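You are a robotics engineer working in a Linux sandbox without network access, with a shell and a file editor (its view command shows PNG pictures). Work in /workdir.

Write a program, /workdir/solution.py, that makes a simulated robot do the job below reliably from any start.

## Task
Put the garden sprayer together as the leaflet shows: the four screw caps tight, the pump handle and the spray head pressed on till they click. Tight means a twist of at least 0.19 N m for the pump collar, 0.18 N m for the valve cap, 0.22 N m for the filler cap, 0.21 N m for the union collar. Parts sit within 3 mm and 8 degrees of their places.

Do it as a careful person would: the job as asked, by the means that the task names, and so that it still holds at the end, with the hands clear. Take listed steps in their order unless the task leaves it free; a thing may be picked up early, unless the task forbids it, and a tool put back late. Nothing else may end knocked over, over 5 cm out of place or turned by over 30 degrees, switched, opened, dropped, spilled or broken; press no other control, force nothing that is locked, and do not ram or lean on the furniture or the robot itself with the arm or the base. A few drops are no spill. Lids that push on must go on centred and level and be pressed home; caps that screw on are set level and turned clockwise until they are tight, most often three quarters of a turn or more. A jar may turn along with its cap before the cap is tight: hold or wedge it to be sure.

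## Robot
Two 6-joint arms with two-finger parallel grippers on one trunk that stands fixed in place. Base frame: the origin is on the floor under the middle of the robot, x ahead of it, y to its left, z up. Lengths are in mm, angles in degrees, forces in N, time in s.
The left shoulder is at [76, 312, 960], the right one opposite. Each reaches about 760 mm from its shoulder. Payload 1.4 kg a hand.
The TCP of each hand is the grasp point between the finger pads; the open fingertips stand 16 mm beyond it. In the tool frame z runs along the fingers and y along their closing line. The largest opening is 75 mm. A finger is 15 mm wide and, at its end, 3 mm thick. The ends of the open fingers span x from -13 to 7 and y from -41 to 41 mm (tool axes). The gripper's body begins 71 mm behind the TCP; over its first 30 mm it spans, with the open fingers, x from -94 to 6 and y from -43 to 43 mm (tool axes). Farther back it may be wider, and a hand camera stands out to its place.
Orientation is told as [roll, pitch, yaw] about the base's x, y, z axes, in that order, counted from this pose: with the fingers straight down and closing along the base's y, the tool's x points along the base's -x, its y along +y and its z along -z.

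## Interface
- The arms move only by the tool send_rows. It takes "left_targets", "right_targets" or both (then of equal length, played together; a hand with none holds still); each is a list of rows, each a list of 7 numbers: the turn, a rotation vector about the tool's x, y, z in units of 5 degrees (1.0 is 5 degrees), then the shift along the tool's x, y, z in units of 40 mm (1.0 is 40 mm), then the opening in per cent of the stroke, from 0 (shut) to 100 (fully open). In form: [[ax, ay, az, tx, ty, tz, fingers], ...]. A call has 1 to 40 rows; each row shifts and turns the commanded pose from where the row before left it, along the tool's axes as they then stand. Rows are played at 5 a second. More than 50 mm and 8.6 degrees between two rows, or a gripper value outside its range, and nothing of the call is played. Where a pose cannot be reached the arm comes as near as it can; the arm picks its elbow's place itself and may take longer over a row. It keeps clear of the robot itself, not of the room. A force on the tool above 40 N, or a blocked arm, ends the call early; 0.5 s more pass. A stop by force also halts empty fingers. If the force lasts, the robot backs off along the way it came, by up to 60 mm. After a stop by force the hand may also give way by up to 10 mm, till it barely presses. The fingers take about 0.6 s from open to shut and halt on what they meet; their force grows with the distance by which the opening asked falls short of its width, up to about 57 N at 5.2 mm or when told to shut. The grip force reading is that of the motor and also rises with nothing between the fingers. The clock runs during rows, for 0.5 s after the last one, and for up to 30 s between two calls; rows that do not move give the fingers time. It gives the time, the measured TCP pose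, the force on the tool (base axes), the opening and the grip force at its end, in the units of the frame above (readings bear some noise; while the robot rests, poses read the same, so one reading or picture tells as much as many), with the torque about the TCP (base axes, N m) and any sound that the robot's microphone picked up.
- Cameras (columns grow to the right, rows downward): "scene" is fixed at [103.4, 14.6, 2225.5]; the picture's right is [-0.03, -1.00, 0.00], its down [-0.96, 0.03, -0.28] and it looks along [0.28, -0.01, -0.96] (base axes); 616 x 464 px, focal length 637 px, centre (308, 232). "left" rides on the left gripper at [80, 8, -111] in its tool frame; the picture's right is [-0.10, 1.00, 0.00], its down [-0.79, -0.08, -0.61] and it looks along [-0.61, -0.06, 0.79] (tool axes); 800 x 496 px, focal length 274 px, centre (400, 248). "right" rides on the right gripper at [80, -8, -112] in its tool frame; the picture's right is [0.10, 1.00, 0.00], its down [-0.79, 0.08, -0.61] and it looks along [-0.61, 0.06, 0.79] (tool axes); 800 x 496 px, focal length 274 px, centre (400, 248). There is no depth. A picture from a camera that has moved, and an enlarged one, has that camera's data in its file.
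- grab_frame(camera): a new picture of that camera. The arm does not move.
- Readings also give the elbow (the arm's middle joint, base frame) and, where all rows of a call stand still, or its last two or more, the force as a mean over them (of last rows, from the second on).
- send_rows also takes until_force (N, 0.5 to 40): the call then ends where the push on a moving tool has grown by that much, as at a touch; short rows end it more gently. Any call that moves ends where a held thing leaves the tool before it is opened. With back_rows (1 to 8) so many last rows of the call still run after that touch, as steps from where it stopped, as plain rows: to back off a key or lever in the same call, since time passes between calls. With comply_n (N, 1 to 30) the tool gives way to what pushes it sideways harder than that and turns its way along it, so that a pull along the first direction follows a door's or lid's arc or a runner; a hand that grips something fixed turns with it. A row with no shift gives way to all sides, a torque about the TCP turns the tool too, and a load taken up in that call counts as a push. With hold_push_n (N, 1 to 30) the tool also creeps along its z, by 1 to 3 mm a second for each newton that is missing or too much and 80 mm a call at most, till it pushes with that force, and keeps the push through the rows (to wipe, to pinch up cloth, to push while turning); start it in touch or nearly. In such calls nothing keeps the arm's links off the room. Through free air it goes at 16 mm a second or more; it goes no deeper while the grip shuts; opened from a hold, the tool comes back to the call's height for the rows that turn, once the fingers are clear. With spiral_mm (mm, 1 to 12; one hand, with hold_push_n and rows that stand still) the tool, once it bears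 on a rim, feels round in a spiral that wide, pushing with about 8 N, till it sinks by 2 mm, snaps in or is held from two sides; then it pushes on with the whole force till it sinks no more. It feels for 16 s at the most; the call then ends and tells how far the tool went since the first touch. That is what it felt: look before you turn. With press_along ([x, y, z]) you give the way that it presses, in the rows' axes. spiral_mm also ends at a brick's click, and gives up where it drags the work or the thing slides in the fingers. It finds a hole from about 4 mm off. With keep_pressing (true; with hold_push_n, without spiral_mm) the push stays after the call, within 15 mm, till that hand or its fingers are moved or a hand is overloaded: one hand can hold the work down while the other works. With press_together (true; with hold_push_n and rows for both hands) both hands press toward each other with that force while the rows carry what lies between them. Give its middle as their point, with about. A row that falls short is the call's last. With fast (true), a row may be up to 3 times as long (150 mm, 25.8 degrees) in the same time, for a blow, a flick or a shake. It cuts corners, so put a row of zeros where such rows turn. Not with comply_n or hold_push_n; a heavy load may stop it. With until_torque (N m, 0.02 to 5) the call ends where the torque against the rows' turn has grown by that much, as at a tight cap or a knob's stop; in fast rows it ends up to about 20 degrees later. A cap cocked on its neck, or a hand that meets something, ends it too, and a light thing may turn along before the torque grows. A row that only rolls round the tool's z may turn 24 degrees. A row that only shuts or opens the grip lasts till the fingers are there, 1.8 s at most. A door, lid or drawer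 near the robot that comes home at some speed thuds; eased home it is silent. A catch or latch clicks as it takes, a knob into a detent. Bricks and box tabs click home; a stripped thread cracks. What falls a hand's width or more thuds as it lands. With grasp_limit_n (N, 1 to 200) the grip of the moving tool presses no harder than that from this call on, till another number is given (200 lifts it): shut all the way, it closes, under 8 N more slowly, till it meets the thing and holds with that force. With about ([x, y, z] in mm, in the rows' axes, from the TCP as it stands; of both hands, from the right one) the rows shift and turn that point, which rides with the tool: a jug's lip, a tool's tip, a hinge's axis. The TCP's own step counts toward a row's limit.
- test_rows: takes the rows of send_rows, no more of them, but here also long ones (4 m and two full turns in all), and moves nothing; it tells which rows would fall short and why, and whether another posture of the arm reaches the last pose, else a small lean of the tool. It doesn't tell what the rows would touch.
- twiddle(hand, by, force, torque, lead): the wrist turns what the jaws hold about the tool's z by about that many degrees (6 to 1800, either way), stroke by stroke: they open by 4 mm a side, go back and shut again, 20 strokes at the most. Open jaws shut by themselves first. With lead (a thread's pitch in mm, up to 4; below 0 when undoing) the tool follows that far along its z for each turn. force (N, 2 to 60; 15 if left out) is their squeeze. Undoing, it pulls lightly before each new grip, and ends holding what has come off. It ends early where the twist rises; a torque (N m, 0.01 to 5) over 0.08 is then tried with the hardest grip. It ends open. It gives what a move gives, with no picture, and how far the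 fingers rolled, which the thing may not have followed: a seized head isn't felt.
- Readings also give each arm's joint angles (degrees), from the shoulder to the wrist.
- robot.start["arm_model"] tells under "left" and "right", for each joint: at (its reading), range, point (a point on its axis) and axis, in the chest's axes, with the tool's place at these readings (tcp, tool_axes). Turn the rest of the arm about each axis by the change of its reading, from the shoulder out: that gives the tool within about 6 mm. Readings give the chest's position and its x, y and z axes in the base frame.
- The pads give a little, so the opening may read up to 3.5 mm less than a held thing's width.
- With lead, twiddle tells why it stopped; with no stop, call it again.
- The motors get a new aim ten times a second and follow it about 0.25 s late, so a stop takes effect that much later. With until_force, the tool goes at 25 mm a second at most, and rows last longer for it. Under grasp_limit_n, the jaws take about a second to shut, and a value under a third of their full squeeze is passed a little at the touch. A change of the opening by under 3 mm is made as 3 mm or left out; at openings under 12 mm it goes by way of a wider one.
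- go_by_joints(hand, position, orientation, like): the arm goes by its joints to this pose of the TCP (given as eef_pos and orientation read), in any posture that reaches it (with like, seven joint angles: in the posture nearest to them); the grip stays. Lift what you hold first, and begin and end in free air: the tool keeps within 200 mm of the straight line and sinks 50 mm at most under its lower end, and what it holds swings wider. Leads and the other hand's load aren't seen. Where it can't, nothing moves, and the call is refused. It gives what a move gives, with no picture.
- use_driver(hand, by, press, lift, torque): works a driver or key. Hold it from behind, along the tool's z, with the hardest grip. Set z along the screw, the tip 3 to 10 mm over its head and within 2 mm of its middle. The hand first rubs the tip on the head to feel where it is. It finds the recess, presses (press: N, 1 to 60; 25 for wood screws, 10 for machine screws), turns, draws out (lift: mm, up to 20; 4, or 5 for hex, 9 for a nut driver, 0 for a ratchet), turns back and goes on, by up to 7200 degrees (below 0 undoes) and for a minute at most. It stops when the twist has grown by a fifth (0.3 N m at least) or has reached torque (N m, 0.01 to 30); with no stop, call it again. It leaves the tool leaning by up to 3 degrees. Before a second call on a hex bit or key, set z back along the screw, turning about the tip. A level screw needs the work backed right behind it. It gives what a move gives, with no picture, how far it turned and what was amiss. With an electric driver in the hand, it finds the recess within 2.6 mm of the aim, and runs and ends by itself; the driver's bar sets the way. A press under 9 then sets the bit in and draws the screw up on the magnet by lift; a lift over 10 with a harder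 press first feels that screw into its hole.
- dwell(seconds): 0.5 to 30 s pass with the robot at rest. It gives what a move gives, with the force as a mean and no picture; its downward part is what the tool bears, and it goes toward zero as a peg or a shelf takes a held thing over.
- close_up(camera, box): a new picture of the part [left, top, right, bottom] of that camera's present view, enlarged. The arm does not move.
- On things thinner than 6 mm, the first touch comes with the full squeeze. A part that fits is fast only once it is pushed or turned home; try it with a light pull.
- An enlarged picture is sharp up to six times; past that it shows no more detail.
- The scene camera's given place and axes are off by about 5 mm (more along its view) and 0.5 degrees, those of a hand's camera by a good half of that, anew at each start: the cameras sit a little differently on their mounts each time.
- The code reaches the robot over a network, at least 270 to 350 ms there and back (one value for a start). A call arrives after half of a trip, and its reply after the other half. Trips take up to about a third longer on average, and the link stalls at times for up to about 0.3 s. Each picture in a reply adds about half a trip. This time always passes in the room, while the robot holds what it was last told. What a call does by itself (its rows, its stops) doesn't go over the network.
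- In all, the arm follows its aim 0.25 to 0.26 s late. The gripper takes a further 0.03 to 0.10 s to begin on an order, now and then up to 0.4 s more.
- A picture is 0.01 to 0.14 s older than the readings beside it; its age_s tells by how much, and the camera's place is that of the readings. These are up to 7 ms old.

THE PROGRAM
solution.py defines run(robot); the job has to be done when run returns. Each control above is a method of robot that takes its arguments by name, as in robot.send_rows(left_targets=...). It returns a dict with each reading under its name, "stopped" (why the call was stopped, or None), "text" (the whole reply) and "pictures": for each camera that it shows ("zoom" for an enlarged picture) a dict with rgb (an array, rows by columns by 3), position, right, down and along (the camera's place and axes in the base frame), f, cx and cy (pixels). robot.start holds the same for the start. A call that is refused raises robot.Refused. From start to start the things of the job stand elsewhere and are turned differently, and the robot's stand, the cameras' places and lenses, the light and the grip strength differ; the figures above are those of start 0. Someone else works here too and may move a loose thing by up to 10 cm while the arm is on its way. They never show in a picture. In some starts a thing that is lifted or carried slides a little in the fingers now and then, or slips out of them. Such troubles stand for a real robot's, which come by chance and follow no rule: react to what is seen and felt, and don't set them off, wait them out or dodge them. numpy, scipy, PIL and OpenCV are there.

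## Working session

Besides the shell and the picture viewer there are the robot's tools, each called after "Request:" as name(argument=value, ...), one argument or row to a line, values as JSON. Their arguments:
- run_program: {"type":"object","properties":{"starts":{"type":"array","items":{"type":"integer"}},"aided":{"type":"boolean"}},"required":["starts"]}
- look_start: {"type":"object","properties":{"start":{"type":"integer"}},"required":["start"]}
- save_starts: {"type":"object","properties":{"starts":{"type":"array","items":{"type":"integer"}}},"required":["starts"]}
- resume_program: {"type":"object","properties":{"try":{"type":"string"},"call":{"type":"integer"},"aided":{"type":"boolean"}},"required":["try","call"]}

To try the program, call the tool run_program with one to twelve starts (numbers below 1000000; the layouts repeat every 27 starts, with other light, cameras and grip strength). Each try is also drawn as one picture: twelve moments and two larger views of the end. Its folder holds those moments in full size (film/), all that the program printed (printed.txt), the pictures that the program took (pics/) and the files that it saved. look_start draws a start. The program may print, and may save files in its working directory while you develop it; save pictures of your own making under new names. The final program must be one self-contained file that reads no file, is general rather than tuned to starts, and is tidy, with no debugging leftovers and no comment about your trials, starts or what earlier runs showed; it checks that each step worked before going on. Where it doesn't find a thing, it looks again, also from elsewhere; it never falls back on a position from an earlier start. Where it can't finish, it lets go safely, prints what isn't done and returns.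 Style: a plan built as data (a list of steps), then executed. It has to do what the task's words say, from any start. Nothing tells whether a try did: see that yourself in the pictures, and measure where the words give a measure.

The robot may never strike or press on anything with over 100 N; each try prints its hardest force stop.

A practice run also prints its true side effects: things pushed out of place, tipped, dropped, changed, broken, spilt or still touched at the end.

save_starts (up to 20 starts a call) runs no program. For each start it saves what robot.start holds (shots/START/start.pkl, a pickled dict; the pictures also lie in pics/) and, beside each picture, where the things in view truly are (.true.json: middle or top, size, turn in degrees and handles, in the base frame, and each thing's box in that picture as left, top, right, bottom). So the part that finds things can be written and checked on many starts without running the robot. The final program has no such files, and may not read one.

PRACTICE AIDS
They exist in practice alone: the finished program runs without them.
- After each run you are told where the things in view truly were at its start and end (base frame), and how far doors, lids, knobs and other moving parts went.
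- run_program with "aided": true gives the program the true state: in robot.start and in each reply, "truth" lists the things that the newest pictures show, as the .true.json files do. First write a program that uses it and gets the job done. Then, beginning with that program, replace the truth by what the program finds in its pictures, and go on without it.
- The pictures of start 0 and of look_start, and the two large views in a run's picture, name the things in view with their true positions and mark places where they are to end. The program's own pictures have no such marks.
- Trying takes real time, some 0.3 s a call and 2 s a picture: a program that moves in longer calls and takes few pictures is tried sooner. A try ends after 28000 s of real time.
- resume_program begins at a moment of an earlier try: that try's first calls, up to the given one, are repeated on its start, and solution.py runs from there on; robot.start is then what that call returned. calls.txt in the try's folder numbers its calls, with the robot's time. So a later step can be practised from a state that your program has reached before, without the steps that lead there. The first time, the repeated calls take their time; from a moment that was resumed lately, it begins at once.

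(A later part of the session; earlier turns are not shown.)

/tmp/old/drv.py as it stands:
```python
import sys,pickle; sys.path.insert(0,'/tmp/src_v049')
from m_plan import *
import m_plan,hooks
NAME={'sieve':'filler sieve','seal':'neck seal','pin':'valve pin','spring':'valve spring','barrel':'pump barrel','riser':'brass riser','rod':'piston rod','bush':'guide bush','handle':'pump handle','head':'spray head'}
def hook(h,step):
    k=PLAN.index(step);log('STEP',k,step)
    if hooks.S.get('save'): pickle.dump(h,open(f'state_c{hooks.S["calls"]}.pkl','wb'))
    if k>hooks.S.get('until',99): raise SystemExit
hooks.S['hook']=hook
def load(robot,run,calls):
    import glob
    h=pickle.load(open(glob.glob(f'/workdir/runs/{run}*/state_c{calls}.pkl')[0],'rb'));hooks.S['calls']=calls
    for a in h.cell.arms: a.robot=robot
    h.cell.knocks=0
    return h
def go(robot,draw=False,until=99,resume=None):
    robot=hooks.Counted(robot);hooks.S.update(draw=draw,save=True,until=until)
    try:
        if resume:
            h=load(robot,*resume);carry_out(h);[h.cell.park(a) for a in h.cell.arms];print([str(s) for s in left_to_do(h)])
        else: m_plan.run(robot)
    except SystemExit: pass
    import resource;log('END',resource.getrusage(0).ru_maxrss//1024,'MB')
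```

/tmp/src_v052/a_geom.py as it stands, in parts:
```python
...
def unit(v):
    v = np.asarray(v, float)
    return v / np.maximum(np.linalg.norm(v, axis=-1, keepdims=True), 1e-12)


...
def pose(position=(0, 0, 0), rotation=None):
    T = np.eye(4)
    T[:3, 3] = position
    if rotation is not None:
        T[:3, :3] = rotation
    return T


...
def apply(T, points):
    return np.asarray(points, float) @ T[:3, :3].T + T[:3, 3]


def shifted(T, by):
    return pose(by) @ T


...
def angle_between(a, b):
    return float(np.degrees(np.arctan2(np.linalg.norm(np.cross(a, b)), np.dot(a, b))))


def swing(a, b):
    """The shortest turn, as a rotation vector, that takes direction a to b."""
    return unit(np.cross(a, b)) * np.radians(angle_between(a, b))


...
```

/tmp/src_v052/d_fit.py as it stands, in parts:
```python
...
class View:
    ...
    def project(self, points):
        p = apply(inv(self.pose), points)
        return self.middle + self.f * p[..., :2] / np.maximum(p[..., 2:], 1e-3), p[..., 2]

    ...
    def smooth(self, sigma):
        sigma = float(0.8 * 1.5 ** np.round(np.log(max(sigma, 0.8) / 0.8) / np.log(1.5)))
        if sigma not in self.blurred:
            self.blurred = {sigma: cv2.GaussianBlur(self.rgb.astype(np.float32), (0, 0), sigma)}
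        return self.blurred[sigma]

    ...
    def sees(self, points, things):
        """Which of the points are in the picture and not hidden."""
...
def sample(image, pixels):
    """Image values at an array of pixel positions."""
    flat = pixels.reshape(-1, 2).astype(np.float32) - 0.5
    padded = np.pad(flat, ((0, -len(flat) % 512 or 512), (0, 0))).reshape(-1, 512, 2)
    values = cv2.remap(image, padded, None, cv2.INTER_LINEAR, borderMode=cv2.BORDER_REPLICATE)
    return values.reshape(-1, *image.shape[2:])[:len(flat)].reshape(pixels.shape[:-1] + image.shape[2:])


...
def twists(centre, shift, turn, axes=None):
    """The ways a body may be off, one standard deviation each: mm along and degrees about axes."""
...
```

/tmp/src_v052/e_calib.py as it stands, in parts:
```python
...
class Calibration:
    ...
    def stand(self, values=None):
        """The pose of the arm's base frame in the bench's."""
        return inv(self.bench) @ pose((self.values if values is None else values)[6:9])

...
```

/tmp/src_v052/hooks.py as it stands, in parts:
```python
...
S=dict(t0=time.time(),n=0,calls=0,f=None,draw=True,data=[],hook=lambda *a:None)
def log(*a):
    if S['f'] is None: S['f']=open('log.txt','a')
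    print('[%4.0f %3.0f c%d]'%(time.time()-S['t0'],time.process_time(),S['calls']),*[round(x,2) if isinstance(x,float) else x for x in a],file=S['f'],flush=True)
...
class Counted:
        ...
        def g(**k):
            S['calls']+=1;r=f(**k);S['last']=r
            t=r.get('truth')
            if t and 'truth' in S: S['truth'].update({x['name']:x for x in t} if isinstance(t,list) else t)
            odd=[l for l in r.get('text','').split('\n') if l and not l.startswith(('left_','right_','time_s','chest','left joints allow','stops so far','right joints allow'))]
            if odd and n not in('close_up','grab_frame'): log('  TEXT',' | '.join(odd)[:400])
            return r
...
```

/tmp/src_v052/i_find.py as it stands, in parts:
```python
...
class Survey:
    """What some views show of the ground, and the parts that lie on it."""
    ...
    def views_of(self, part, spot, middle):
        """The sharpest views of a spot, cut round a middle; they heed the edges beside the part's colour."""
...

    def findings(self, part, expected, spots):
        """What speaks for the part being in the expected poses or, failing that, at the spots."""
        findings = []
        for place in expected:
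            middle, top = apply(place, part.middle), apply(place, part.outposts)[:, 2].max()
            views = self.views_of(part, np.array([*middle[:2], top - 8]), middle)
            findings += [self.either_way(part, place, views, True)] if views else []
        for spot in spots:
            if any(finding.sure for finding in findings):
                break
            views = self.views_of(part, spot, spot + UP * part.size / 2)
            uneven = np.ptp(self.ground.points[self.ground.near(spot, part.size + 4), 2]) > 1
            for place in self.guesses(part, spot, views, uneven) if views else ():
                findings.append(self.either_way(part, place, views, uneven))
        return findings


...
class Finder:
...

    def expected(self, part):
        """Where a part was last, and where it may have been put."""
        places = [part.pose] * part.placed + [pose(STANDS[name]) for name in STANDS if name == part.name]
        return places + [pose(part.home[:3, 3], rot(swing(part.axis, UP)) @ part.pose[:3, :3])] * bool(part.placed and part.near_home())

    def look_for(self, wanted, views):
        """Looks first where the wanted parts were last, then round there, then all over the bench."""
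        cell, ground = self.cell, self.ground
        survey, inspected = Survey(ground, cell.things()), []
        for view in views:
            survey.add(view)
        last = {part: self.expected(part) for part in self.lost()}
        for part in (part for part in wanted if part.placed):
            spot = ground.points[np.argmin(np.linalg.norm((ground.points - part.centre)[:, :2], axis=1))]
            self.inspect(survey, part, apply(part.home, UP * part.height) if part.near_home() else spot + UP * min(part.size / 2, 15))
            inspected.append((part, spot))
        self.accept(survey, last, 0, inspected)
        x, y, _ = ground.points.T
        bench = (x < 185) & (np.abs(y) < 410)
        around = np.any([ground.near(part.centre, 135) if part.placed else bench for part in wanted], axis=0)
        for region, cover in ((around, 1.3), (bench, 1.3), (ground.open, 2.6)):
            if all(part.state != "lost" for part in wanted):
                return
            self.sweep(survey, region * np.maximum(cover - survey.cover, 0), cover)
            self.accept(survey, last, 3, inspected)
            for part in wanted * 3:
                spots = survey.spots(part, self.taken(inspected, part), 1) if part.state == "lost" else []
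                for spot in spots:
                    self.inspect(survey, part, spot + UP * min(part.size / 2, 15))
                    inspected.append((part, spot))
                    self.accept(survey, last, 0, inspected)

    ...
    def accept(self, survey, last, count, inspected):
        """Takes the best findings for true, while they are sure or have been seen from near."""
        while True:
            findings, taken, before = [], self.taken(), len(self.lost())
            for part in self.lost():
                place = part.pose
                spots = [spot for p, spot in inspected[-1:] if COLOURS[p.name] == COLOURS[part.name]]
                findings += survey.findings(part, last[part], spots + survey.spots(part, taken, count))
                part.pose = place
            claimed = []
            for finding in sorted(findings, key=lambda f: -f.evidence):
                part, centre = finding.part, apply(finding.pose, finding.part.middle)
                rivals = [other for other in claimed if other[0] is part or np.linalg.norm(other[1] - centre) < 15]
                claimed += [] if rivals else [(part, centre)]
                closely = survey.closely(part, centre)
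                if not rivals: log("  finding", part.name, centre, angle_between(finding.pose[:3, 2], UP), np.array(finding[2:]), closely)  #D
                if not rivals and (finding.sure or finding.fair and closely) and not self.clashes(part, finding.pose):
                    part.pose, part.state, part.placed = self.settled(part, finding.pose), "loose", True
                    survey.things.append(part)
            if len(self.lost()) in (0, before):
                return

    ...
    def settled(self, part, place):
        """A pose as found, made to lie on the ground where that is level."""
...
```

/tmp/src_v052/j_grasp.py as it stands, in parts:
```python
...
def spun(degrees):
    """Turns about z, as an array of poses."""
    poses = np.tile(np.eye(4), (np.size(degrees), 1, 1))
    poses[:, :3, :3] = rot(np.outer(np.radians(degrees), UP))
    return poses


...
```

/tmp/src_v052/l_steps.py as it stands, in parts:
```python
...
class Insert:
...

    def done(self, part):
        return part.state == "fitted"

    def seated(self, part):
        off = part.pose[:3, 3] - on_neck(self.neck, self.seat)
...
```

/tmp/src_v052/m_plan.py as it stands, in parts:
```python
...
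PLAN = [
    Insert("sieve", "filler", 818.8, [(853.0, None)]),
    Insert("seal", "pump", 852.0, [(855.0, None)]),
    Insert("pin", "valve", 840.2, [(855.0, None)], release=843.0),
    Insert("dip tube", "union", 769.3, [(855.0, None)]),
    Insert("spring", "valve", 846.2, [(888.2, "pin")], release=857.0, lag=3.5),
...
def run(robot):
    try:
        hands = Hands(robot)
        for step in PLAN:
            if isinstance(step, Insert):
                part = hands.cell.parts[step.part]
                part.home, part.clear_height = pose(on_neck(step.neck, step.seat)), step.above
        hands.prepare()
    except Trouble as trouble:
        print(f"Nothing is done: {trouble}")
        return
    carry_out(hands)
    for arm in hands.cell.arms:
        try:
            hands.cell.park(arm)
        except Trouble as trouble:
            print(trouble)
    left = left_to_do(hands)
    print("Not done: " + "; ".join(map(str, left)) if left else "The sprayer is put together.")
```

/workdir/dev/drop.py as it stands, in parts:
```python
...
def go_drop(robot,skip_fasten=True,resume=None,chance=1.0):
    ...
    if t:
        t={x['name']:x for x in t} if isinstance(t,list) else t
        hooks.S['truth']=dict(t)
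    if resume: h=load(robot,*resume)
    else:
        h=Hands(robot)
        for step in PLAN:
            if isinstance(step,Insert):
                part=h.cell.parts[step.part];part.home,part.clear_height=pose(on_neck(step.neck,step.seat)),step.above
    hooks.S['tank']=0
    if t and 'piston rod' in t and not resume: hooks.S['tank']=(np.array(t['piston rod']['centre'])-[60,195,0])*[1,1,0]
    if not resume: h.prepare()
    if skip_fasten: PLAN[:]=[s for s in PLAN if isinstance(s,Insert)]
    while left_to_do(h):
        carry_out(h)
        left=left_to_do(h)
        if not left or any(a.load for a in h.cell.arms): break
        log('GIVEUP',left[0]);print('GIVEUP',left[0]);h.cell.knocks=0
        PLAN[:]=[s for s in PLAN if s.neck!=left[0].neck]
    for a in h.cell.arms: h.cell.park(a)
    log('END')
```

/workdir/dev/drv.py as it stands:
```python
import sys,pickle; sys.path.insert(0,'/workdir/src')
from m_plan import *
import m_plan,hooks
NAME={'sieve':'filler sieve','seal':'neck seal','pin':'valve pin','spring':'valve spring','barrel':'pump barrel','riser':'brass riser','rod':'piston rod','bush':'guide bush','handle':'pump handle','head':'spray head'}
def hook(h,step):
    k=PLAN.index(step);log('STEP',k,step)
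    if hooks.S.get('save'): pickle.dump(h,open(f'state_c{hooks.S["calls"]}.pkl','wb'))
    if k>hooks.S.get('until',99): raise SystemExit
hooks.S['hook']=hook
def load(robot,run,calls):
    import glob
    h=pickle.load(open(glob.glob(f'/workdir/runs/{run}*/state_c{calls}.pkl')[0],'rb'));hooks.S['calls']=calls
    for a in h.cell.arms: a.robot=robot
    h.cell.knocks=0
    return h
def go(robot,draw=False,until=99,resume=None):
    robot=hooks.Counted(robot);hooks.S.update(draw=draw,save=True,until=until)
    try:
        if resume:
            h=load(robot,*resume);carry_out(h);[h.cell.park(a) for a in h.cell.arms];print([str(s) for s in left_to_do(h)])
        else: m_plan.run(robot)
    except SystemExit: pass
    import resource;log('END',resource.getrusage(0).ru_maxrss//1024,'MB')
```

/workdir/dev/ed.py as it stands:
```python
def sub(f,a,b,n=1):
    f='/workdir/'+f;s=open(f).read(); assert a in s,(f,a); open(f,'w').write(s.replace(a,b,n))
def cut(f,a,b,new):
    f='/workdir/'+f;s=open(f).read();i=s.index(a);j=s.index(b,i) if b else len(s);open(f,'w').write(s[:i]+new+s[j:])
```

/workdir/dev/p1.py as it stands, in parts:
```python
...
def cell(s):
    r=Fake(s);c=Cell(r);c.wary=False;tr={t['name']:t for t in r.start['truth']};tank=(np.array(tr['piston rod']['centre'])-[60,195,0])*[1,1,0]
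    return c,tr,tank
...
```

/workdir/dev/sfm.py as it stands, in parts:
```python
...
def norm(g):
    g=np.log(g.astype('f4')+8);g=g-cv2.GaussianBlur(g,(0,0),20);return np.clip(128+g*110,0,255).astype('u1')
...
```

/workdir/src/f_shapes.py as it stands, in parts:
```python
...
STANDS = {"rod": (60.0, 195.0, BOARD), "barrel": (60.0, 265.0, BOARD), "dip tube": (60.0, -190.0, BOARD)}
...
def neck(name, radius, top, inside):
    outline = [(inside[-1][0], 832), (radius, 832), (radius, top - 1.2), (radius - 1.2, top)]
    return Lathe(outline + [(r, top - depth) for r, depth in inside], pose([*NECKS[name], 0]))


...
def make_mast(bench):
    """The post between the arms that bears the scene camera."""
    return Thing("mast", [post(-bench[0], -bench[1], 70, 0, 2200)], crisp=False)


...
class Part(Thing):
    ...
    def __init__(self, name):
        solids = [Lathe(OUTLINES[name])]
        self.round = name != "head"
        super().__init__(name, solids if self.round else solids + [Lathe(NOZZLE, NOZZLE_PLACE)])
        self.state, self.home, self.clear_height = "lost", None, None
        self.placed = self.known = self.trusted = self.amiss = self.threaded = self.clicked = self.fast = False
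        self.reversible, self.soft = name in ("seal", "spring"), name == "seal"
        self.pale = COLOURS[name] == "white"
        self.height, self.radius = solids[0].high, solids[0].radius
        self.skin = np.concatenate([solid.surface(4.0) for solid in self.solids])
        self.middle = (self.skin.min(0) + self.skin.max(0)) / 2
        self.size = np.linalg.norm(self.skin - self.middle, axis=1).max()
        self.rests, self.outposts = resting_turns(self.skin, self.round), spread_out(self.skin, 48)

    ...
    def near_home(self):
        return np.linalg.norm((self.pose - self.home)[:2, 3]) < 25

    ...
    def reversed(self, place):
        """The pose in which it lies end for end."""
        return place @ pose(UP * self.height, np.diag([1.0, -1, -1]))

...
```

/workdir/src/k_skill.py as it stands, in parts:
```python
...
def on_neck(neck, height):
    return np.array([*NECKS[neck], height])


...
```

Request:
run_program(
  starts=[2,5,9,14,17,22],
  aided=true,
)

```text
start 2: the program ran to its end; ended at 557 s after 241 calls; force stops 0; side effects: none; picture: runs/053_start2/film.png
truly, at the start (base frame, mm): neck seal middle [390.0, 118.0, 768.0], turned -114.0 degrees; pump barrel middle [722.0, 182.0, 808.0], turned -117.0 degrees; piston rod middle [660.0, 62.0, 832.0], turned -90.0 degrees; guide bush middle [519.0, 36.0, 770.0], turned 161.0 degrees; valve pin middle [448.0, 127.0, 786.0], turned -22.0 degrees; valve spring middle [408.0, 25.0, 772.0], turned 131.0 degrees; filler sieve middle [409.0, -188.0, 783.0], turned 19.0 degrees; dip tube middle [660.0, -323.0, 811.0], turned -90.0 degrees; brass riser middle [480.0, -118.0, 793.0], turned -87.0 degrees; pump collar middle [575.0, 132.0, 783.0], turned -90.0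 degrees; pump handle middle [477.0, 184.0, 777.0], turned 94.0 degrees; valve cap middle [464.0, 35.0, 775.0], turned 100.0 degrees; filler cap middle [467.0, -249.0, 774.0], turned 2.0 degrees; union collar middle [497.0, -348.0, 778.0], turned 42.0 degrees; spray head middle [396.0, -311.0, 773.0], turned 68.0 degrees; sprayer tank middle [600.0, -133.0, 809.0], turned -90.0 degrees
truly, at the end (base frame, mm): neck seal middle [390.0, 118.0, 768.0], turned -114.0 degrees; pump barrel middle [722.0, 182.0, 808.0], turned -117.0 degrees; piston rod middle [660.0, 62.0, 832.0], turned -90.0 degrees; guide bush middle [519.0, 36.0, 770.0], turned 160.0 degrees; valve pin middle [448.0, 127.0, 786.0], turned -22.0 degrees; valve spring middle [408.0, 25.0, 772.0], turned 131.0 degrees; filler sieve middle [409.0, -188.0, 783.0], turned 18.0 degrees; dip tube middle [660.0, -323.0, 811.0], turned -90.0 degrees; brass riser middle [480.0, -118.0, 793.0], turned -88.0 degrees; pump collar middle [575.0, 132.0, 783.0], turned -90.0 degrees; pump handle middle [477.0, 184.0, 777.0], turned 94.0 degrees; valve cap middle [464.0, 35.0, 775.0], turned 100.0 degrees; filler cap middle [496.0, -262.0, 774.0], turned -160.0 degrees; union collar middle [497.0, -348.0, 778.0], turned 42.0 degrees; spray head middle [396.0, -311.0, 773.0], turned 68.0 degrees; sprayer tank middle [600.0, -132.0, 809.0], turned -90.0 degrees

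start 5: the program ran to its end; ended at 397 s after 160 calls; force stops 0; side effects: none; picture: runs/053_start5/film.png
truly, at the start (base frame, mm): neck seal middle [350.0, 226.0, 768.0], turned -20.0 degrees; pump barrel middle [619.0, 334.0, 769.0], turned 170.0 degrees; piston rod middle [610.0, 162.0, 832.0], turned -90.0 degrees; guide bush middle [688.0, 229.0, 770.0], turned 161.0 degrees; valve pin middle [376.0, 6.0, 786.0], turned 15.0 degrees; valve spring middle [397.0, 185.0, 772.0], turned 108.0 degrees; filler sieve middle [353.0, -112.0, 783.0], turned -105.0 degrees; dip tube middle [610.0, -223.0, 811.0], turned -90.0 degrees; brass riser middle [591.0, -406.0, 758.0], turned -174.0 degrees; pump collar middle [502.0, 136.0, 783.0], turned 14.0 degrees; pump handle middle [442.0, 263.0, 777.0], turned -130.0 degrees; valve cap middle [449.0, 35.0, 775.0], turned 176.0 degrees; filler cap middle [556.0, -247.0, 774.0], turned 31.0 degrees; union collar middle [409.0, -124.0, 778.0], turned -150.0 degrees; spray head middle [415.0, -290.0, 773.0], turned 141.0 degrees; green tube middle [431.0, -634.0, 754.0]
truly, at the end (base frame, mm): neck seal middle [350.0, 226.0, 768.0], turned -20.0 degrees; pump barrel middle [619.0, 334.0, 769.0], turned 170.0 degrees; piston rod middle [610.0, 162.0, 832.0], turned -90.0 degrees; guide bush middle [688.0, 229.0, 770.0], turned 161.0 degrees; valve pin middle [376.0, 6.0, 786.0], turned 15.0 degrees; filler sieve middle [353.0, -112.0, 783.0], turned -104.0 degrees; dip tube middle [610.0, -223.0, 811.0], turned -90.0 degrees; brass riser middle [591.0, -406.0, 758.0], turned -174.0 degrees; pump collar middle [502.0, 136.0, 783.0], turned 14.0 degrees; pump handle middle [442.0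, 263.0, 777.0], turned -130.0 degrees; valve cap middle [449.0, 35.0, 775.0], turned 176.0 degrees; filler cap middle [423.0, -158.0, 784.0], turned 108.0 degrees; union collar middle [409.0, -123.0, 778.0], turned -149.0 degrees; spray head middle [415.0, -290.0, 773.0], turned 141.0 degrees; green plug middle [537.0, -604.0, 756.0], turned -90.0 degrees; green tube middle [431.0, -634.0, 754.0]

start 9: the program ran to its end; ended at 473 s after 209 calls; force stops 0; side effects: none; picture: runs/053_start9/film.png
truly, at the start (base frame, mm): neck seal middle [627.0, 180.0, 768.0], turned 177.0 degrees; pump barrel middle [313.0, 177.0, 808.0], turned -165.0 degrees; piston rod middle [560.0, 62.0, 832.0], turned -90.0 degrees; guide bush middle [450.0, 13.0, 770.0], turned -34.0 degrees; valve pin middle [321.0, -72.0, 786.0], turned -87.0 degrees; valve spring middle [496.0, 11.0, 772.0], turned -16.0 degrees; filler sieve middle [350.0, -169.0, 783.0], turned -22.0 degrees; dip tube middle [560.0, -323.0, 811.0], turned -90.0 degrees; brass riser middle [493.0, -416.0, 793.0], turned 1.0 degrees; pump collar middle [475.0, 132.0, 783.0], turned -90.0 degrees; pump handle middle [390.0, 132.0, 777.0], turned -90.0 degrees; valve cap middle [384.0, 21.0, 775.0], turned 105.0 degrees; filler cap middle [483.0, -283.0, 774.0], turned 23.0 degrees; union collar middle [346.0, -284.0, 778.0], turned 39.0 degrees; spray head middle [335.0, -391.0, 773.0], turned -39.0 degrees; sprayer tank middle [500.0, -133.0, 809.0], turned -90.0 degrees
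truly, at the end (base frame, mm): neck seal middle [627.0, 180.0, 768.0], turned 177.0 degrees; pump barrel middle [313.0, 177.0, 808.0], turned -165.0 degrees; piston rod middle [560.0, 62.0, 832.0], turned -90.0 degrees; guide bush middle [450.0, 13.0, 770.0], turned -34.0 degrees; valve pin middle [321.0, -72.0, 786.0], turned -87.0 degrees; valve spring middle [496.0, 11.0, 772.0], turned -16.0 degrees; filler sieve middle [350.0, -169.0, 783.0], turned -22.0 degrees; dip tube middle [560.0, -323.0, 811.0], turned -90.0 degrees; brass riser middle [493.0, -416.0, 793.0], turned 1.0 degrees; pump collar middle [475.0, 132.0, 783.0], turned -90.0 degrees; pump handle middle [390.0, 132.0, 777.0], turned -90.0 degrees; valve cap middle [384.0, 21.0, 775.0], turned 105.0 degrees; filler cap middle [395.0, -361.0, 774.0], turned -79.0 degrees; union collar middle [346.0, -284.0, 778.0], turned 39.0 degrees; spray head middle [334.0, -391.0, 773.0], turned -39.0 degrees; sprayer tank middle [500.0, -133.0, 809.0], turned -90.0 degrees

start 14: the program ran to its end; ended at 546 s after 224 calls; force stops 0; side effects: none; picture: runs/053_start14/film.png
truly, at the start (base frame, mm): neck seal middle [337.0, -36.0, 768.0], turned 31.0 degrees; pump barrel middle [635.0, 231.0, 808.0], turned -165.0 degrees; piston rod middle [610.0, 112.0, 832.0], turned -90.0 degrees; guide bush middle [501.0, 208.0, 770.0], turned -119.0 degrees; valve pin middle [512.0, 150.0, 786.0], turned -77.0 degrees; valve spring middle [557.0, 66.0, 772.0], turned 16.0 degrees; filler sieve middle [443.0, -53.0, 783.0], turned -110.0 degrees; dip tube middle [610.0, -273.0, 811.0], turned -90.0 degrees; brass riser middle [570.0, -242.0, 793.0], turned 0.0 degrees; pump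 collar middle [352.0, 208.0, 783.0], turned -174.0 degrees; pump handle middle [430.0, 154.0, 777.0], turned -2.0 degrees; valve cap middle [366.0, 101.0, 775.0], turned 117.0 degrees; filler cap middle [503.0, -229.0, 774.0], turned 85.0 degrees; union collar middle [348.0, -116.0, 778.0], turned -32.0 degrees; spray head middle [441.0, -305.0, 773.0], turned -34.0 degrees; green tube middle [432.0, -684.0, 754.0]
truly, at the end (base frame, mm): neck seal middle [337.0, -36.0, 768.0], turned 31.0 degrees; pump barrel middle [635.0, 231.0, 808.0], turned -165.0 degrees; piston rod middle [610.0, 112.0, 832.0], turned -90.0 degrees; guide bush middle [501.0, 208.0, 770.0], turned -119.0 degrees; valve pin middle [512.0, 150.0, 786.0], turned -77.0 degrees; valve spring middle [557.0, 66.0, 772.0], turned 16.0 degrees; filler sieve middle [443.0, -53.0, 783.0], turned -110.0 degrees; dip tube middle [610.0, -273.0, 811.0], turned -90.0 degrees; brass riser middle [570.0, -242.0, 793.0], turned 0.0 degrees; pump collar middle [352.0, 208.0, 783.0], turned -174.0 degrees; pump handle middle [430.0, 154.0, 777.0], turned -2.0 degrees; valve cap middle [366.0, 101.0, 775.0], turned 117.0 degrees; filler cap middle [477.0, 97.0, 774.0], turned 32.0 degrees; union collar middle [348.0, -116.0, 778.0], turned -32.0 degrees; spray head middle [441.0, -305.0, 773.0], turned -34.0 degrees; sprayer tank middle [550.0, -83.0, 809.0], turned -90.0 degrees

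start 17: the program ran to its end; ended at 505 s after 213 calls; force stops 0; side effects: none; picture: runs/053_start17/film.png
truly, at the start (base frame, mm): neck seal middle [446.0, 72.0, 768.0], turned -153.0 degrees; pump barrel middle [587.0, 290.0, 770.0], turned 2.0 degrees; piston rod middle [560.0, 112.0, 832.0], turned -90.0 degrees; guide bush middle [331.0, 211.0, 770.0], turned -141.0 degrees; valve pin middle [393.0, 5.0, 786.0], turned 111.0 degrees; valve spring middle [278.0, -95.0, 760.0], turned -40.0 degrees; filler sieve middle [322.0, -88.0, 783.0], turned 67.0 degrees; dip tube middle [560.0, -273.0, 811.0], turned -90.0 degrees; brass riser middle [608.0, -388.0, 793.0], turned 176.0 degrees; pump collar middle [417.0, 250.0, 780.0], turned 33.0 degrees; pump handle middle [311.0, 147.0, 777.0], turned 82.0 degrees; valve cap middle [291.0, -16.0, 775.0], turned -17.0 degrees; filler cap middle [434.0, -311.0, 774.0], turned 101.0 degrees; union collar middle [301.0, -186.0, 778.0], turned -77.0 degrees; spray head middle [326.0, -336.0, 773.0], turned -46.0 degrees; sprayer tank middle [500.0, -83.0, 809.0], turned -90.0 degrees
truly, at the end (base frame, mm): neck seal middle [446.0, 72.0, 768.0], turned -153.0 degrees; pump barrel middle [587.0, 290.0, 770.0], turned 2.0 degrees; piston rod middle [560.0, 112.0, 832.0], turned -90.0 degrees; guide bush middle [331.0, 211.0, 770.0], turned -141.0 degrees; valve pin middle [393.0, 5.0, 786.0], turned 111.0 degrees; valve spring middle [278.0, -95.0, 760.0], turned -40.0 degrees; filler sieve middle [322.0, -88.0, 783.0], turned 67.0 degrees; dip tube middle [560.0, -273.0, 811.0], turned -90.0 degrees; brass riser middle [608.0, -388.0, 793.0], turned 176.0 degrees; pump collar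 middle [417.0, 250.0, 780.0], turned 33.0 degrees; pump handle middle [311.0, 147.0, 777.0], turned 82.0 degrees; valve cap middle [291.0, -16.0, 775.0], turned -17.0 degrees; filler cap middle [386.0, -254.0, 784.0], turned -4.0 degrees; union collar middle [301.0, -186.0, 778.0], turned -77.0 degrees; spray head middle [326.0, -336.0, 773.0], turned -46.0 degrees; sprayer tank middle [500.0, -83.0, 809.0], turned -90.0 degrees

start 22: the program ran to its end; ended at 513 s after 224 calls; force stops 0; side effects: none; picture: runs/053_start22/film.png
truly, at the start (base frame, mm): neck seal middle [379.0, 147.0, 768.0], turned 159.0 degrees; pump barrel middle [709.0, 133.0, 808.0], turned -55.0 degrees; piston rod middle [610.0, 62.0, 832.0], turned -90.0 degrees; guide bush middle [557.0, 22.0, 770.0], turned 134.0 degrees; valve pin middle [479.0, 71.0, 786.0], turned 23.0 degrees; valve spring middle [327.0, 113.0, 760.0], turned -89.0 degrees; filler sieve middle [372.0, -401.0, 783.0], turned 146.0 degrees; dip tube middle [610.0, -323.0, 811.0], turned -90.0 degrees; brass riser middle [559.0, -287.0, 793.0], turned -33.0 degrees; pump collar middle [368.0, -94.0, 783.0], turned 67.0 degrees; pump handle middle [440.0, 132.0, 777.0], turned -90.0 degrees; valve cap middle [380.0, 36.0, 775.0], turned 33.0 degrees; filler cap middle [360.0, -214.0, 774.0], turned -144.0 degrees; union collar middle [451.0, -322.0, 778.0], turned -25.0 degrees; spray head middle [478.0, -387.0, 773.0], turned 16.0 degrees; sprayer tank middle [550.0, -133.0, 809.0], turned -90.0 degrees
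truly, at the end (base frame, mm): neck seal middle [379.0, 147.0, 768.0], turned 159.0 degrees; pump barrel middle [709.0, 133.0, 808.0], turned -55.0 degrees; piston rod middle [610.0, 62.0, 832.0], turned -90.0 degrees; guide bush middle [557.0, 22.0, 770.0], turned 134.0 degrees; valve pin middle [479.0, 71.0, 786.0], turned 23.0 degrees; valve spring middle [327.0, 113.0, 760.0], turned -89.0 degrees; filler sieve middle [372.0, -401.0, 783.0], turned 146.0 degrees; dip tube middle [610.0, -323.0, 811.0], turned -90.0 degrees; brass riser middle [559.0, -287.0, 793.0], turned -33.0 degrees; pump collar middle [368.0, -94.0, 783.0], turned 67.0 degrees; pump handle middle [440.0, 132.0, 777.0], turned -90.0 degrees; valve cap middle [380.0, 36.0, 775.0], turned 33.0 degrees; filler cap middle [390.0, -236.0, 774.0], turned 42.0 degrees; union collar middle [451.0, -322.0, 778.0], turned -25.0 degrees; spray head middle [478.0, -387.0, 773.0], turned 16.0 degrees; sprayer tank middle [550.0, -133.0, 809.0], turned -90.0 degrees
```

```bash
cd /workdir; rm -rf runs/*/pics; for s in 2 5 9 14 17 22; do echo -n "$s: "; dev/lg.sh 053_start$s | grep -E 'FOUND|TROUBLE|NOGRASP' | sed -E 's/.*FOUND \[[^]]*\] ([0-9.]+) truth ([0-9.]+).*/\1:\2/' | cut -c1-70 | tr '\n' ' '; echo; done; dev/lg.sh 053_start2 | grep FOUND | head -2 | cut -c1-400
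cat > dev/g5.py <<'E'
import pickle,sys,glob
sys.path.insert(0,'/workdir/dev');sys.path.insert(0,'/workdir/src')
from m_plan import *
import hooks
hooks.S['f']=open('/dev/null','w')
def stats(fit):
    h=np.concatenate([g.hits for g in fit.groups]);k=np.concatenate([g.kinds for g in fit.groups])
    return '%3d/%3d c%3d/%3d'%(h[k!=CREASE].sum(),(k!=CREASE).sum(),h[k==CREASE].sum(),(k==CREASE).sum())
for f in sorted(glob.glob('/workdir/runs/053_*/flip*.pkl')):
    kind,views,things,part,place,t,_=pickle.load(open(f,'rb'))
    tilt=angle_between(place[:3,2],UP)
    if kind!=sys.argv[1]: continue
    out=[]
    for p in (place,part.reversed(place)):
        part.pose=p
        fit=Fit(views,[part],[([part],twists(part.centre,1,1))],(1.5,1.0),[x for x in things if x is not part],5)
        out.append(stats(fit))
    print(f[19:-4],'%3d %3d'%(tilt,t['tilt']),*out,sep=' | ')
E
python dev/g5.py close | awk 'NR%2==1' | head -60
```

```text
2: 0.0:0 180.0:180 180.0:180 180.0:180 180.0:180 180.0:180 180.0:180 180.0:180 
5: 0.0:0 0.0:0 90.0:90 90.0:89 c160 NOGRASP 
9: 0.0:0 0.0:0 0.0:0 90.0:90 180.0:180 180.0:180 c157 TROUBLE the filler cap isn't where it was 0.0:180 90.0:90 
14: 0.0:0 0.0:0 89.53:90 0.0:180 180.0:180 180.0:180 0.0:180 0.0:180 
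17: 0.0:0 0.0:0 180.0:180 180.0:180 180.0:180 0.0:180 0.0:180 0.0:180 
22: 0.0:0 180.0:180 180.0:180 0.0:180 180.0:180 180.0:180 180.0:180 180.0:180 
c80 FOUND [-133.51 -116.22 774.05] 0.0 truth 0 {'name': 'filler cap', 'centre': [467.0, -249.0, 774.0], 'size': [44.0, 44.0, 24.0], 'yaw': 2.0, 'tilt': 0, 'foot
c113 FOUND [-51.81 -149.48 774.05] 180.0 truth 180 {'name': 'filler cap', 'centre': [547.0, -282.0, 774.0], 'size': [44.0, 44.0, 24.0], 'yaw': -96.0, 'tilt': 18
tart14/flip02 |   0   0 | 124/129 c121/154 | 140/181 c 68/156
tart14/flip05 |   0   0 | 127/127 c129/160 | 140/177 c 61/164
tart14/flip08 |  89  90 | 139/220 c 66/186 | 138/170 c 70/190
tart14/flip11 |   0 180 | 155/172 c 97/158 | 234/243 c 40/166
tart14/flip14 | 179 180 | 237/247 c 47/166 | 125/127 c100/158
tart14/flip17 | 179 180 | 239/247 c 42/166 | 188/192 c101/162
tart14/flip20 |   0 180 | 173/179 c104/172 | 181/195 c 48/172
tart14/flip23 |   1 180 | 182/191 c 98/160 | 230/243 c 46/168
tart17/flip02 |   0   0 | 126/128 c151/160 | 145/178 c 59/164
tart17/flip05 |   0   0 | 126/126 c112/152 | 146/177 c 50/154
tart17/flip08 | 179 180 | 228/247 c 38/166 | 183/195 c 99/160
tart17/flip11 | 179 180 | 203/209 c 46/162 | 181/194 c103/158
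tart17/flip14 | 179 180 | 235/245 c 53/172 | 192/197 c104/170
tart17/flip17 |   1 180 | 171/191 c106/158 | 218/244 c 48/164
tart17/flip20 |   0 180 | 187/197 c105/170 | 240/250 c 53/174
tart17/flip23 |   1 180 | 183/192 c103/160 | 230/244 c 46/164
tart2/flip02 |   0   0 | 126/126 c144/160 | 142/176 c 55/166
tart2/flip05 | 179 180 | 176/180 c 44/166 | 186/192 c102/162
tart2/flip08 | 179 180 | 237/243 c 40/164 | 191/191 c102/158
tart2/flip11 | 179 180 | 216/224 c 69/174 | 185/190 c 98/150
tart2/flip14 | 179 180 | 236/244 c 40/174 | 193/193 c100/170
tart2/flip17 | 179 180 | 205/221 c 55/172 | 179/190 c 97/148
tart2/flip20 | 179 180 | 241/244 c 41/166 | 193/194 c106/160
tart2/flip23 | 179 180 | 240/244 c 41/166 | 191/192 c102/160
tart22/flip02 |   0   0 | 127/127 c130/160 | 136/176 c 60/166
tart22/flip05 | 179 180 | 146/185 c111/177 | 163/194 c110/158
tart22/flip08 | 179 180 | 216/244 c 50/164 | 172/193 c 99/158
tart22/flip11 |   1 180 | 176/197 c109/158 | 226/250 c 55/164
tart22/flip14 | 179 180 | 206/218 c 51/172 | 173/192 c100/168
tart22/flip17 | 179 180 | 208/226 c 51/172 | 165/190 c 99/150
tart22/flip20 | 179 180 | 207/221 c 79/174 | 186/194 c105/150
tart22/flip23 | 179 180 | 224/247 c 49/174 | 182/195 c 99/172
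tart5/flip02 |   0   0 | 127/130 c153/162 | 141/178 c 62/168
tart5/flip05 |   0   0 | 120/126 c124/154 | 142/178 c 55/158
tart5/flip08 |  90  90 | 125/138 c 51/139 | 124/187 c 51/ 97
tart9/flip02 |   0   0 | 118/128 c148/160 | 133/180 c 70/164
tart9/flip05 |   0   0 | 188/192 c142/154 | 179/212 c 60/156
tart9/flip08 |   0   0 | 192/197 c144/160 | 147/179 c 62/168
tart9/flip11 |  89  90 | 195/195 c 97/138 | 221/257 c 24/190
tart9/flip14 | 179 180 | 239/250 c 47/164 | 191/195 c104/158
tart9/flip17 | 179 180 |  25/250 c  4/168 |  24/129 c 14/162
tart9/flip20 |   0 180 | 194/196 c106/158 | 242/254 c 51/170
tart9/flip23 |  90  90 | 168/200 c 64/132 | 247/261 c165/196
```

```bash
cd /workdir; cat > dev/g6.py <<'E'
import pickle,sys,glob
sys.path.insert(0,'/workdir/dev');sys.path.insert(0,'/workdir/src')
from m_plan import *
import hooks
hooks.S['f']=open('/dev/null','w')
def hollow(view,part,things):
    top=(view.eye-part.centre)@part.axis>0
    ring=spun(YAWS)[:,:3,0]
    a,b=(apply(part.pose,r*ring+UP*part.height*top) for r in (19.6,15.5))
    seen=view.sees(a+part.axis*(2*top-1),things)&view.sees(b+part.axis*(2*top-1),things)
    face=abs(unit(view.eye-a.mean(0))@part.axis)
    if seen.sum()<10: return None
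    A,B=(np.log(sample(view.smooth(1.0),view.project(p[seen])[0]).mean(1)+10) for p in (a,b))
    return top,np.median(A-B),face,view.f/np.linalg.norm(view.eye-a[0])
for f in sorted(glob.glob('/workdir/runs/053_*/flip*.pkl')):
    kind,views,things,part,place,t,_=pickle.load(open(f,'rb'))
    tilt=angle_between(place[:3,2],UP)
    if kind!=sys.argv[1]: continue
    part.pose=place;things=[x for x in things if x is not part]
    out=[]
    for v in views:
        Fit([v],[part],[([v],twists(v.eye,.7,.1))],(1.5,1.0),things,5)
        h=hollow(v,part,things)
        if h: out.append('%s%5.2f f%.1f s%.0f'%('T' if h[0] else 'B',*h[1:]))
    print(f[23:-4].replace('flip',''),'%3d %3d'%(tilt,t['tilt']),*out,sep='|')
E
python dev/g6.py far | sort -t'|' -k2.5,2.8n | head -50;  python dev/g6.py close | awk 'NR%2==1' | sort -t'|' -k2.5,2.8n | cut -d'|' -f2- | paste - - - | head -20
```

```text
14/01|  0   0|T-0.03 f0.9 s2|T-0.08 f0.5 s1|T-0.00 f0.5 s1
14/04|  0   0|T-0.02 f0.9 s2|T-0.02 f0.8 s2
17/01|  0   0|T-0.01 f0.8 s2|T-0.04 f0.9 s2|T-0.01 f0.7 s1|T-0.04 f0.7 s1
17/04|  0   0|T-0.02 f0.8 s2|T-0.00 f0.8 s2
2/01|  0   0|T-0.03 f0.8 s1|T 0.01 f0.5 s1|T 0.00 f0.5 s1|T 0.00 f0.7 s1
22/01|  0   0|T-0.04 f0.6 s1|T 0.00 f0.7 s1|T-0.02 f0.8 s1|T-0.02 f0.8 s1
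5/01|  0   0|T-0.00 f0.7 s1|T-0.06 f0.5 s1|T-0.06 f0.8 s1|T-0.09 f0.6 s1
5/04|  0   0|T-0.04 f0.8 s2|T-0.05 f1.0 s2
9/01|  0   0|T-0.05 f0.9 s2|T 0.01 f0.7 s1|T-0.03 f0.8 s1
9/04|  0   0|T-0.04 f0.9 s2|T-0.02 f0.9 s2
9/07|  0   0|T-0.03 f0.8 s2|T-0.01 f0.8 s2
5/10| 90  89|B 0.11 f0.5 s2|B 0.51 f0.2 s2|B 0.16 f0.4 s2|B 0.10 f0.1 s1
14/07| 89  90|B-0.04 f0.0 s1|B 0.34 f0.2 s1|B 0.35 f0.5 s1
5/07| 90  90|T 0.03 f0.6 s2|T 0.07 f0.5 s2|T 0.10 f0.5 s1|T 0.08 f0.4 s1
9/10| 90  90|B 0.70 f0.2 s2|T 0.18 f0.3 s2
9/21| 90  90|T 0.37 f0.4 s2|T 0.37 f0.4 s2
14/10|  0 180|T 0.90 f0.8 s2|T 1.04 f1.0 s2
14/13|180 180|B 0.50 f1.0 s2|B 0.62 f0.8 s2
14/16|180 180|B 0.97 f0.8 s2|B 1.04 f0.8 s2
14/19|  0 180|T 1.06 f0.8 s2|T 0.93 f0.9 s2
14/22|  0 180|T 0.85 f0.8 s2|T 0.92 f0.8 s2
17/07|180 180|B 1.16 f0.8 s2|B 1.52 f0.8 s2|B 1.05 f0.9 s1|B 1.37 f0.9 s1
17/10|180 180|B 1.16 f0.8 s2|B 1.24 f0.8 s2
17/13|180 180|B 1.04 f0.9 s2|B 1.29 f0.8 s2
17/16|  0 180|T 1.13 f0.9 s2|T 1.44 f0.9 s2
17/19|  0 180|T 1.06 f0.9 s2|T 1.35 f0.8 s2
17/22|  0 180|T 1.13 f0.8 s2|T 1.22 f0.9 s2
2/04|180 180|B 1.73 f0.7 s2|B 1.48 f0.7 s2|B 1.35 f0.8 s1|B 1.15 f0.7 s1
2/07|180 180|B 1.61 f0.8 s2|B 1.56 f0.9 s2
2/10|180 180|B 1.38 f0.8 s2|B 1.43 f0.9 s2
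2/13|180 180|B 1.54 f0.9 s2|B 1.26 f0.9 s2
2/16|180 180|B 1.66 f0.8 s2|B 1.34 f0.8 s2
2/19|180 180|B 1.46 f0.8 s2|B 1.79 f0.8 s2
2/22|180 180|B 1.19 f0.8 s2|B 1.59 f0.8 s2
22/04|180 180|B 1.21 f0.9 s2|B 1.20 f0.7 s2|B 1.08 f0.8 s1|B 1.46 f0.7 s1
22/07|180 180|B 1.26 f0.9 s2|B 1.27 f1.0 s2
22/10|  0 180|T 1.22 f0.9 s2|T 1.53 f0.7 s2
22/13|180 180|B 1.32 f0.8 s2|B 1.29 f1.0 s2
22/16|180 180|B 1.71 f0.8 s2|B 1.30 f0.8 s2
22/19|180 180|B 1.70 f0.8 s2|B 1.34 f0.9 s2
22/22|180 180|B 1.44 f0.9 s2|B 1.27 f0.8 s2
9/13|180 180|B 1.45 f0.9 s2|B 1.10 f0.8 s2
9/16|180 180|B 1.16 f0.8 s2|B 1.09 f0.9 s2
9/18|  0 180|T 1.06 f0.8 s2|T 1.07 f0.8 s2|T 1.06 f0.8 s1|T 1.13 f0.7 s1
  0   0|T-0.02 f0.5 s5	  0   0|T 0.02 f0.6 s5	  0   0|T 0.01 f0.6 s5
  0   0|T-0.01 f0.5 s5	  0   0|T 0.02 f0.6 s6	  0   0|T 0.01 f0.6 s5
  0   0|T 0.04 f0.6 s5	  0   0|T 0.01 f0.5 s5	  0   0|T-0.02 f0.6 s6
  0   0|T 0.00 f0.5 s5	  0   0|T 0.01 f0.6 s5	 89  90|B 0.06 f0.9 s5
 90  90|T 0.04 f0.9 s5	 89  90|T 0.02 f0.1 s5	 90  90|T 0.12 f0.0 s5
  0 180|T 0.88 f0.6 s5	179 180|B 1.13 f0.6 s6	179 180|B 1.00 f0.6 s6
  0 180|T 1.08 f0.7 s6	  1 180|T 1.12 f0.6 s6	179 180|B 1.52 f0.6 s6
179 180|B 0.99 f0.6 s5	179 180|B 1.08 f0.7 s6	  1 180|T 0.60 f0.6 s5
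  0 180|T 0.97 f0.7 s5	  1 180|T 0.68 f0.6 s5	179 180|B 1.38 f0.6 s6
179 180|B 1.33 f0.6 s6	179 180|B 1.53 f0.5 s5	179 180|B 1.36 f0.7 s6
179 180|B 1.35 f0.5 s6	179 180|B 1.43 f0.6 s5	179 180|B 1.43 f0.6 s6
179 180|B 1.18 f0.6 s6	179 180|B 1.46 f0.6 s6	  1 180|T 0.51 f0.6 s6
179 180|B 1.33 f0.7 s5	179 180|B 1.37 f0.5 s6	179 180|B 1.35 f0.5 s6
179 180|B 1.40 f0.7 s6	179 180|B 1.41 f0.6 s6	179 180|B-0.03 f0.6 s6
  0 180|T 0.80 f0.5 s6		
```

```bash
cd /workdir/dev; cat > /tmp/e2.py <<'E'
from ed import *
sub('src/i_find.py','''    def findings(self, part, expected, spots):''','''    def black_cap(self, part, place):
        """The filler cap's ends look alike in outline, so its pose is put right by other signs.

        Where it stands, its open end shows by a bore that is darker than the rim. Where it lies
        along its last axis, it hasn't turned end for end.
        """
        upright = place[2, 2] > 0
        if abs(place[2, 2]) < 0.7:
            return part.reversed(place) if part.placed and part.axis @ place[:3, 2] < -0.7 else place
        turns = np.arange(36) * np.pi / 18
        ring = np.column_stack([np.cos(turns), np.sin(turns), 0 * turns])
        rim, bore = (apply(place, radius * ring + UP * part.height * upright) for radius in (19.6, 15.5))
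        contrasts = []
        for view in self.views_of(part, rim.mean(0) - 8 * UP, rim.mean(0)):
            light = [np.log(sample(view.smooth(1.0), view.project(points)[0]).mean(1) + 10) for points in (rim, bore)]
            contrasts += list((light[0] - light[1])[view.sees(rim + UP, self.things)])
        return part.reversed(place) if contrasts and (np.median(contrasts) > 0.25) == upright else place

    def findings(self, part, expected, spots):''')
sub('src/i_find.py','''                    part.pose, part.state, part.placed = self.settled(part, finding.pose), "loose", True
''','''                    place = survey.black_cap(part, finding.pose) if part.name == "filler cap" else finding.pose
                    part.pose, part.state, part.placed = self.settled(part, place), "loose", True
''')
E
PYTHONPATH=. python /tmp/e2.py; cd ..; cat > dev/g7.py <<'E'
import pickle,sys,glob
sys.path.insert(0,'/workdir/dev');sys.path.insert(0,'/workdir/src')
from m_plan import *
import hooks
hooks.S['f']=open('/dev/null','w')
bad=n=0
for f in sorted(glob.glob('/workdir/runs/053_*/flip*.pkl')):
    kind,views,things,part,place,t,_=pickle.load(open(f,'rb'))
    if kind!='far' or 20<t['tilt']<160: continue
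    s=Survey.__new__(Survey);s.things=[x for x in things if x is not part];s.views=views;s.boards=[np.zeros(3)]*9
    for p in (place,part.reversed(place)):
        for sh in ([0,0,0],[1,0,0],[0,-1,.7],[-.7,.7,-1]):
            r=s.black_cap(part,shifted(p,sh));n+=1
            if abs(angle_between(r[:3,2],UP)-t['tilt'])>20: bad+=1;print(f,sh,t['tilt'])
print(n,bad)
E
python dev/g7.py | tail; grep -n "def cut" -A14 src/d_fit.py; grep -n "def sees" -A8 src/d_fit.py
```

```text
312 0
56:    def cut(self, point, radius):
57-        """The piece of this view round a point, with two pixels a mm at the most."""
58-        middle, depth = self.project(point)
59-        low = np.clip(middle - radius * self.f / depth, 0, self.size - 8).astype(int)
60-        high = np.clip(middle + radius * self.f / depth, low + 8, self.size).astype(int)
61-        scale = min(1.0, 2 * depth / self.f)
62-        rgb = cv2.resize(self.rgb[low[1]:high[1], low[0]:high[0]], None, fx=scale, fy=scale,
63-                         interpolation=cv2.INTER_AREA)
64-        cx, cy = (self.middle - low) * scale
65-        return View(dict(rgb=rgb, f=self.f * scale, cx=cx, cy=cy), self.pose, self.blinds)
66-
67-    def sees(self, points, things):
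68-        """Which of the points are in the picture and not hidden."""
69-        pixels, depth = self.project(points)
70-        seen = self.shows(pixels) & (depth > 30)
67:    def sees(self, points, things):
68-        """Which of the points are in the picture and not hidden."""
69-        pixels, depth = self.project(points)
70-        seen = self.shows(pixels) & (depth > 30)
71-        for thing in self.blinds + list(things):
72-            seen[seen] = ~thing.hides(self.eye, points[seen])
73-        return seen
74-
75-
```

```bash
cd /workdir/dev; cat > /tmp/e3.py <<'E'
from ed import *
cut('src/i_find.py','    def expected(self, part):','    def look_for(','''    def expected(self, part):
        """Where a part was last, where it may have been put, and where it may hang over its neck."""
        places = [part.pose] * part.placed + [pose(STANDS[name]) for name in STANDS if name == part.name]
        if part.placed and part.near_home():
            upright = rot(swing(part.axis, UP)) @ part.pose[:3, :3]
            places += [pose([*part.home[:2, 3], height], upright) for height in (part.home[2, 3], part.catch_height)]
        return places

''')
sub('src/f_shapes.py','''self.state, self.home, self.clear_height = "lost", None, None''','''self.state, self.home, self.clear_height, self.catch_height = "lost", None, None, None''')
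sub('src/m_plan.py','''            if isinstance(step, Insert):
                part = hands.cell.parts[step.part]
                part.home, part.clear_height = pose(on_neck(step.neck, step.seat)), step.above
''','''            if isinstance(step, Insert):
                step.brief(hands.cell.parts[step.part])
''')
sub('src/l_steps.py','''    def done(self, part):
        return part.state == "fitted"

''','''    def brief(self, part):
        """Tells the part where it belongs, and at which heights it is clear of its neck and may catch."""
        part.home = pose(on_neck(self.neck, self.seat))
        part.clear_height, part.catch_height = self.above, self.gates[0][0]

    def done(self, part):
        return part.state == "fitted"

''')
sub('dev/drv.py','''    h.cell.knocks=0
''','''    h.cell.knocks=0
    if not hasattr(h.cell,'mast'): h.cell.mast=make_mast(-h.cell.arms[0].calibration.stand()[:3,3])
    for s in PLAN:
        if isinstance(s,Insert): h.cell.parts[s.part].catch_height=s.gates[0][0]
''')
sub('dev/drop.py','''part=h.cell.parts[step.part];part.home,part.clear_height=pose(on_neck(step.neck,step.seat)),step.above''','''step.brief(h.cell.parts[step.part])''')
E
PYTHONPATH=. python /tmp/e3.py; cd ..; dev/lg.sh 052_start14 | grep -E 'STEP|DROP|GIVEUP' | tail -12 | cut -c1-100; dev/lg.sh 052_start23 | grep -E 'STEP|DROP' | sed -n '2,8p' | cut -c1-100; grep -n "def stand" -A5 src/e_calib.py
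cat > solution.py <<'E'
import sys; sys.path.insert(0,'/workdir/dev')
from drv import go
def run(robot): go(robot,draw=True,until=2,resume=('052_start23',197))
E
```

```text
c1336 STEP 7 fit the filler cap #396
c1434 STEP 7 fit the filler cap #427
c1485 STEP 8 fit the union collar
c1507 DROP union collar [-3.11 -77.73 940.01]
c1512 STEP 8 fit the union collar #452
c1789 GIVEUP fit the union collar #540
c1789 STEP 6 fit the pump collar
c1809 DROP pump collar [1.22 -1.55 937.41]
c1814 STEP 6 fit the pump collar #549
c1822 STEP 7 fit the handle
c1845 DROP handle [0.19 -0.44 938.71]
c1850 STEP 7 fit the handle #560
c76 DROP sieve [-34.87 70.67 898.76]
c81 STEP 0 fit the sieve #26
c136 STEP 1 fit the seal
c156 DROP seal [-0.23 -0.89 868.19]
c162 STEP 1 fit the seal #52
c182 STEP 2 fit the pin
c193 DROP pin [34.94 94.32 1009.48]
39:    def stand(self, values=None):
40-        """The pose of the arm's base frame in the bench's."""
41-        return inv(self.bench) @ pose((self.values if values is None else values)[6:9])
42-
43-    def camera(self, angles, values=None):
44-        values = self.values if values is None else values
```

```bash
cd /workdir; ls runs/052_start23/state_c19* runs/052_start23/state_c2[0-2]*; cat > solution.py <<'E'
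import sys,os; sys.path.insert(0,'/workdir/dev')
from drv import *
def run(robot):
    s=os.getcwd().split('start')[-1]
    if s=='23': go(robot,draw=True,until=2,resume=('052_start23',198))
    else:
        PLAN[:]=[p for p in PLAN if isinstance(p,Insert) and p.part=='union collar']
        go(robot,draw=True,resume=('052_start14',1512))
E
```

```text
runs/052_start23/state_c198.pkl
runs/052_start23/state_c224.pkl
```

Request:
resume_program(
  try="052_start23",
  call=198,
  aided=true,
)

```text
start 23: the program ran to its end; ended at 647 s after 65 calls; force stops 0; side effects: none; picture: runs/054_start23/film.png
truly, at the start (base frame, mm): neck seal middle [289.0, 202.0, 768.0], turned -76.0 degrees; pump barrel middle [608.0, 298.0, 808.0], turned 22.0 degrees; piston rod middle [560.0, 212.0, 832.0], turned -90.0 degrees; guide bush middle [531.0, 158.0, 770.0], turned 175.0 degrees; valve pin middle [390.0, 248.0, 786.0], turned 153.0 degrees; valve spring middle [278.0, 97.0, 760.0], turned -167.0 degrees; filler sieve middle [306.0, -103.0, 783.0], turned 4.0 degrees; dip tube middle [560.0, -173.0, 811.0], turned -90.0 degrees; brass riser middle [555.0, -360.0, 758.0], turned 153.0 degrees; pump collar middle [477.0, 321.0, 783.0], turned -19.0 degrees; pump handle middle [341.0, 280.0, 777.0], turned 99.0 degrees; valve cap middle [386.0, 58.0, 775.0], turned -115.0 degrees; filler cap middle [424.0, -297.0, 774.0], turned -19.0 degrees; union collar middle [401.0, -238.0, 778.0], turned -177.0 degrees; spray head middle [613.0, -324.0, 767.0], turned -23.0 degrees; green tube middle [381.0, -584.0, 754.0]
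truly, at the end (base frame, mm): neck seal middle [500.0, 16.0, 858.0], turned -44.0 degrees; pump barrel middle [608.0, 298.0, 808.0], turned 22.0 degrees; piston rod middle [560.0, 212.0, 832.0], turned -90.0 degrees; guide bush middle [531.0, 158.0, 770.0], turned 175.0 degrees; valve pin middle [542.0, 93.0, 864.0], turned 167.0 degrees; filler sieve middle [471.0, 93.0, 840.0], turned 64.0 degrees; dip tube middle [560.0, -173.0, 811.0], turned -90.0 degrees; brass riser middle [555.0, -360.0, 758.0], turned 153.0 degrees; pump collar middle [477.0, 321.0, 783.0], turned -19.0 degrees; pump handle middle [341.0, 280.0, 777.0], turned 99.0 degrees; valve cap middle [386.0, 58.0, 775.0], turned -115.0 degrees; filler cap middle [424.0, -297.0, 774.0], turned -19.0 degrees; union collar middle [401.0, -238.0, 778.0], turned -177.0 degrees; spray head middle [613.0, -324.0, 767.0], turned -23.0 degrees; sprayer tank middle [500.0, 17.0, 809.0], turned -90.0 degrees; garden sprayer board middle [545.0, 17.0, 773.0], turned -90.0 degrees
```

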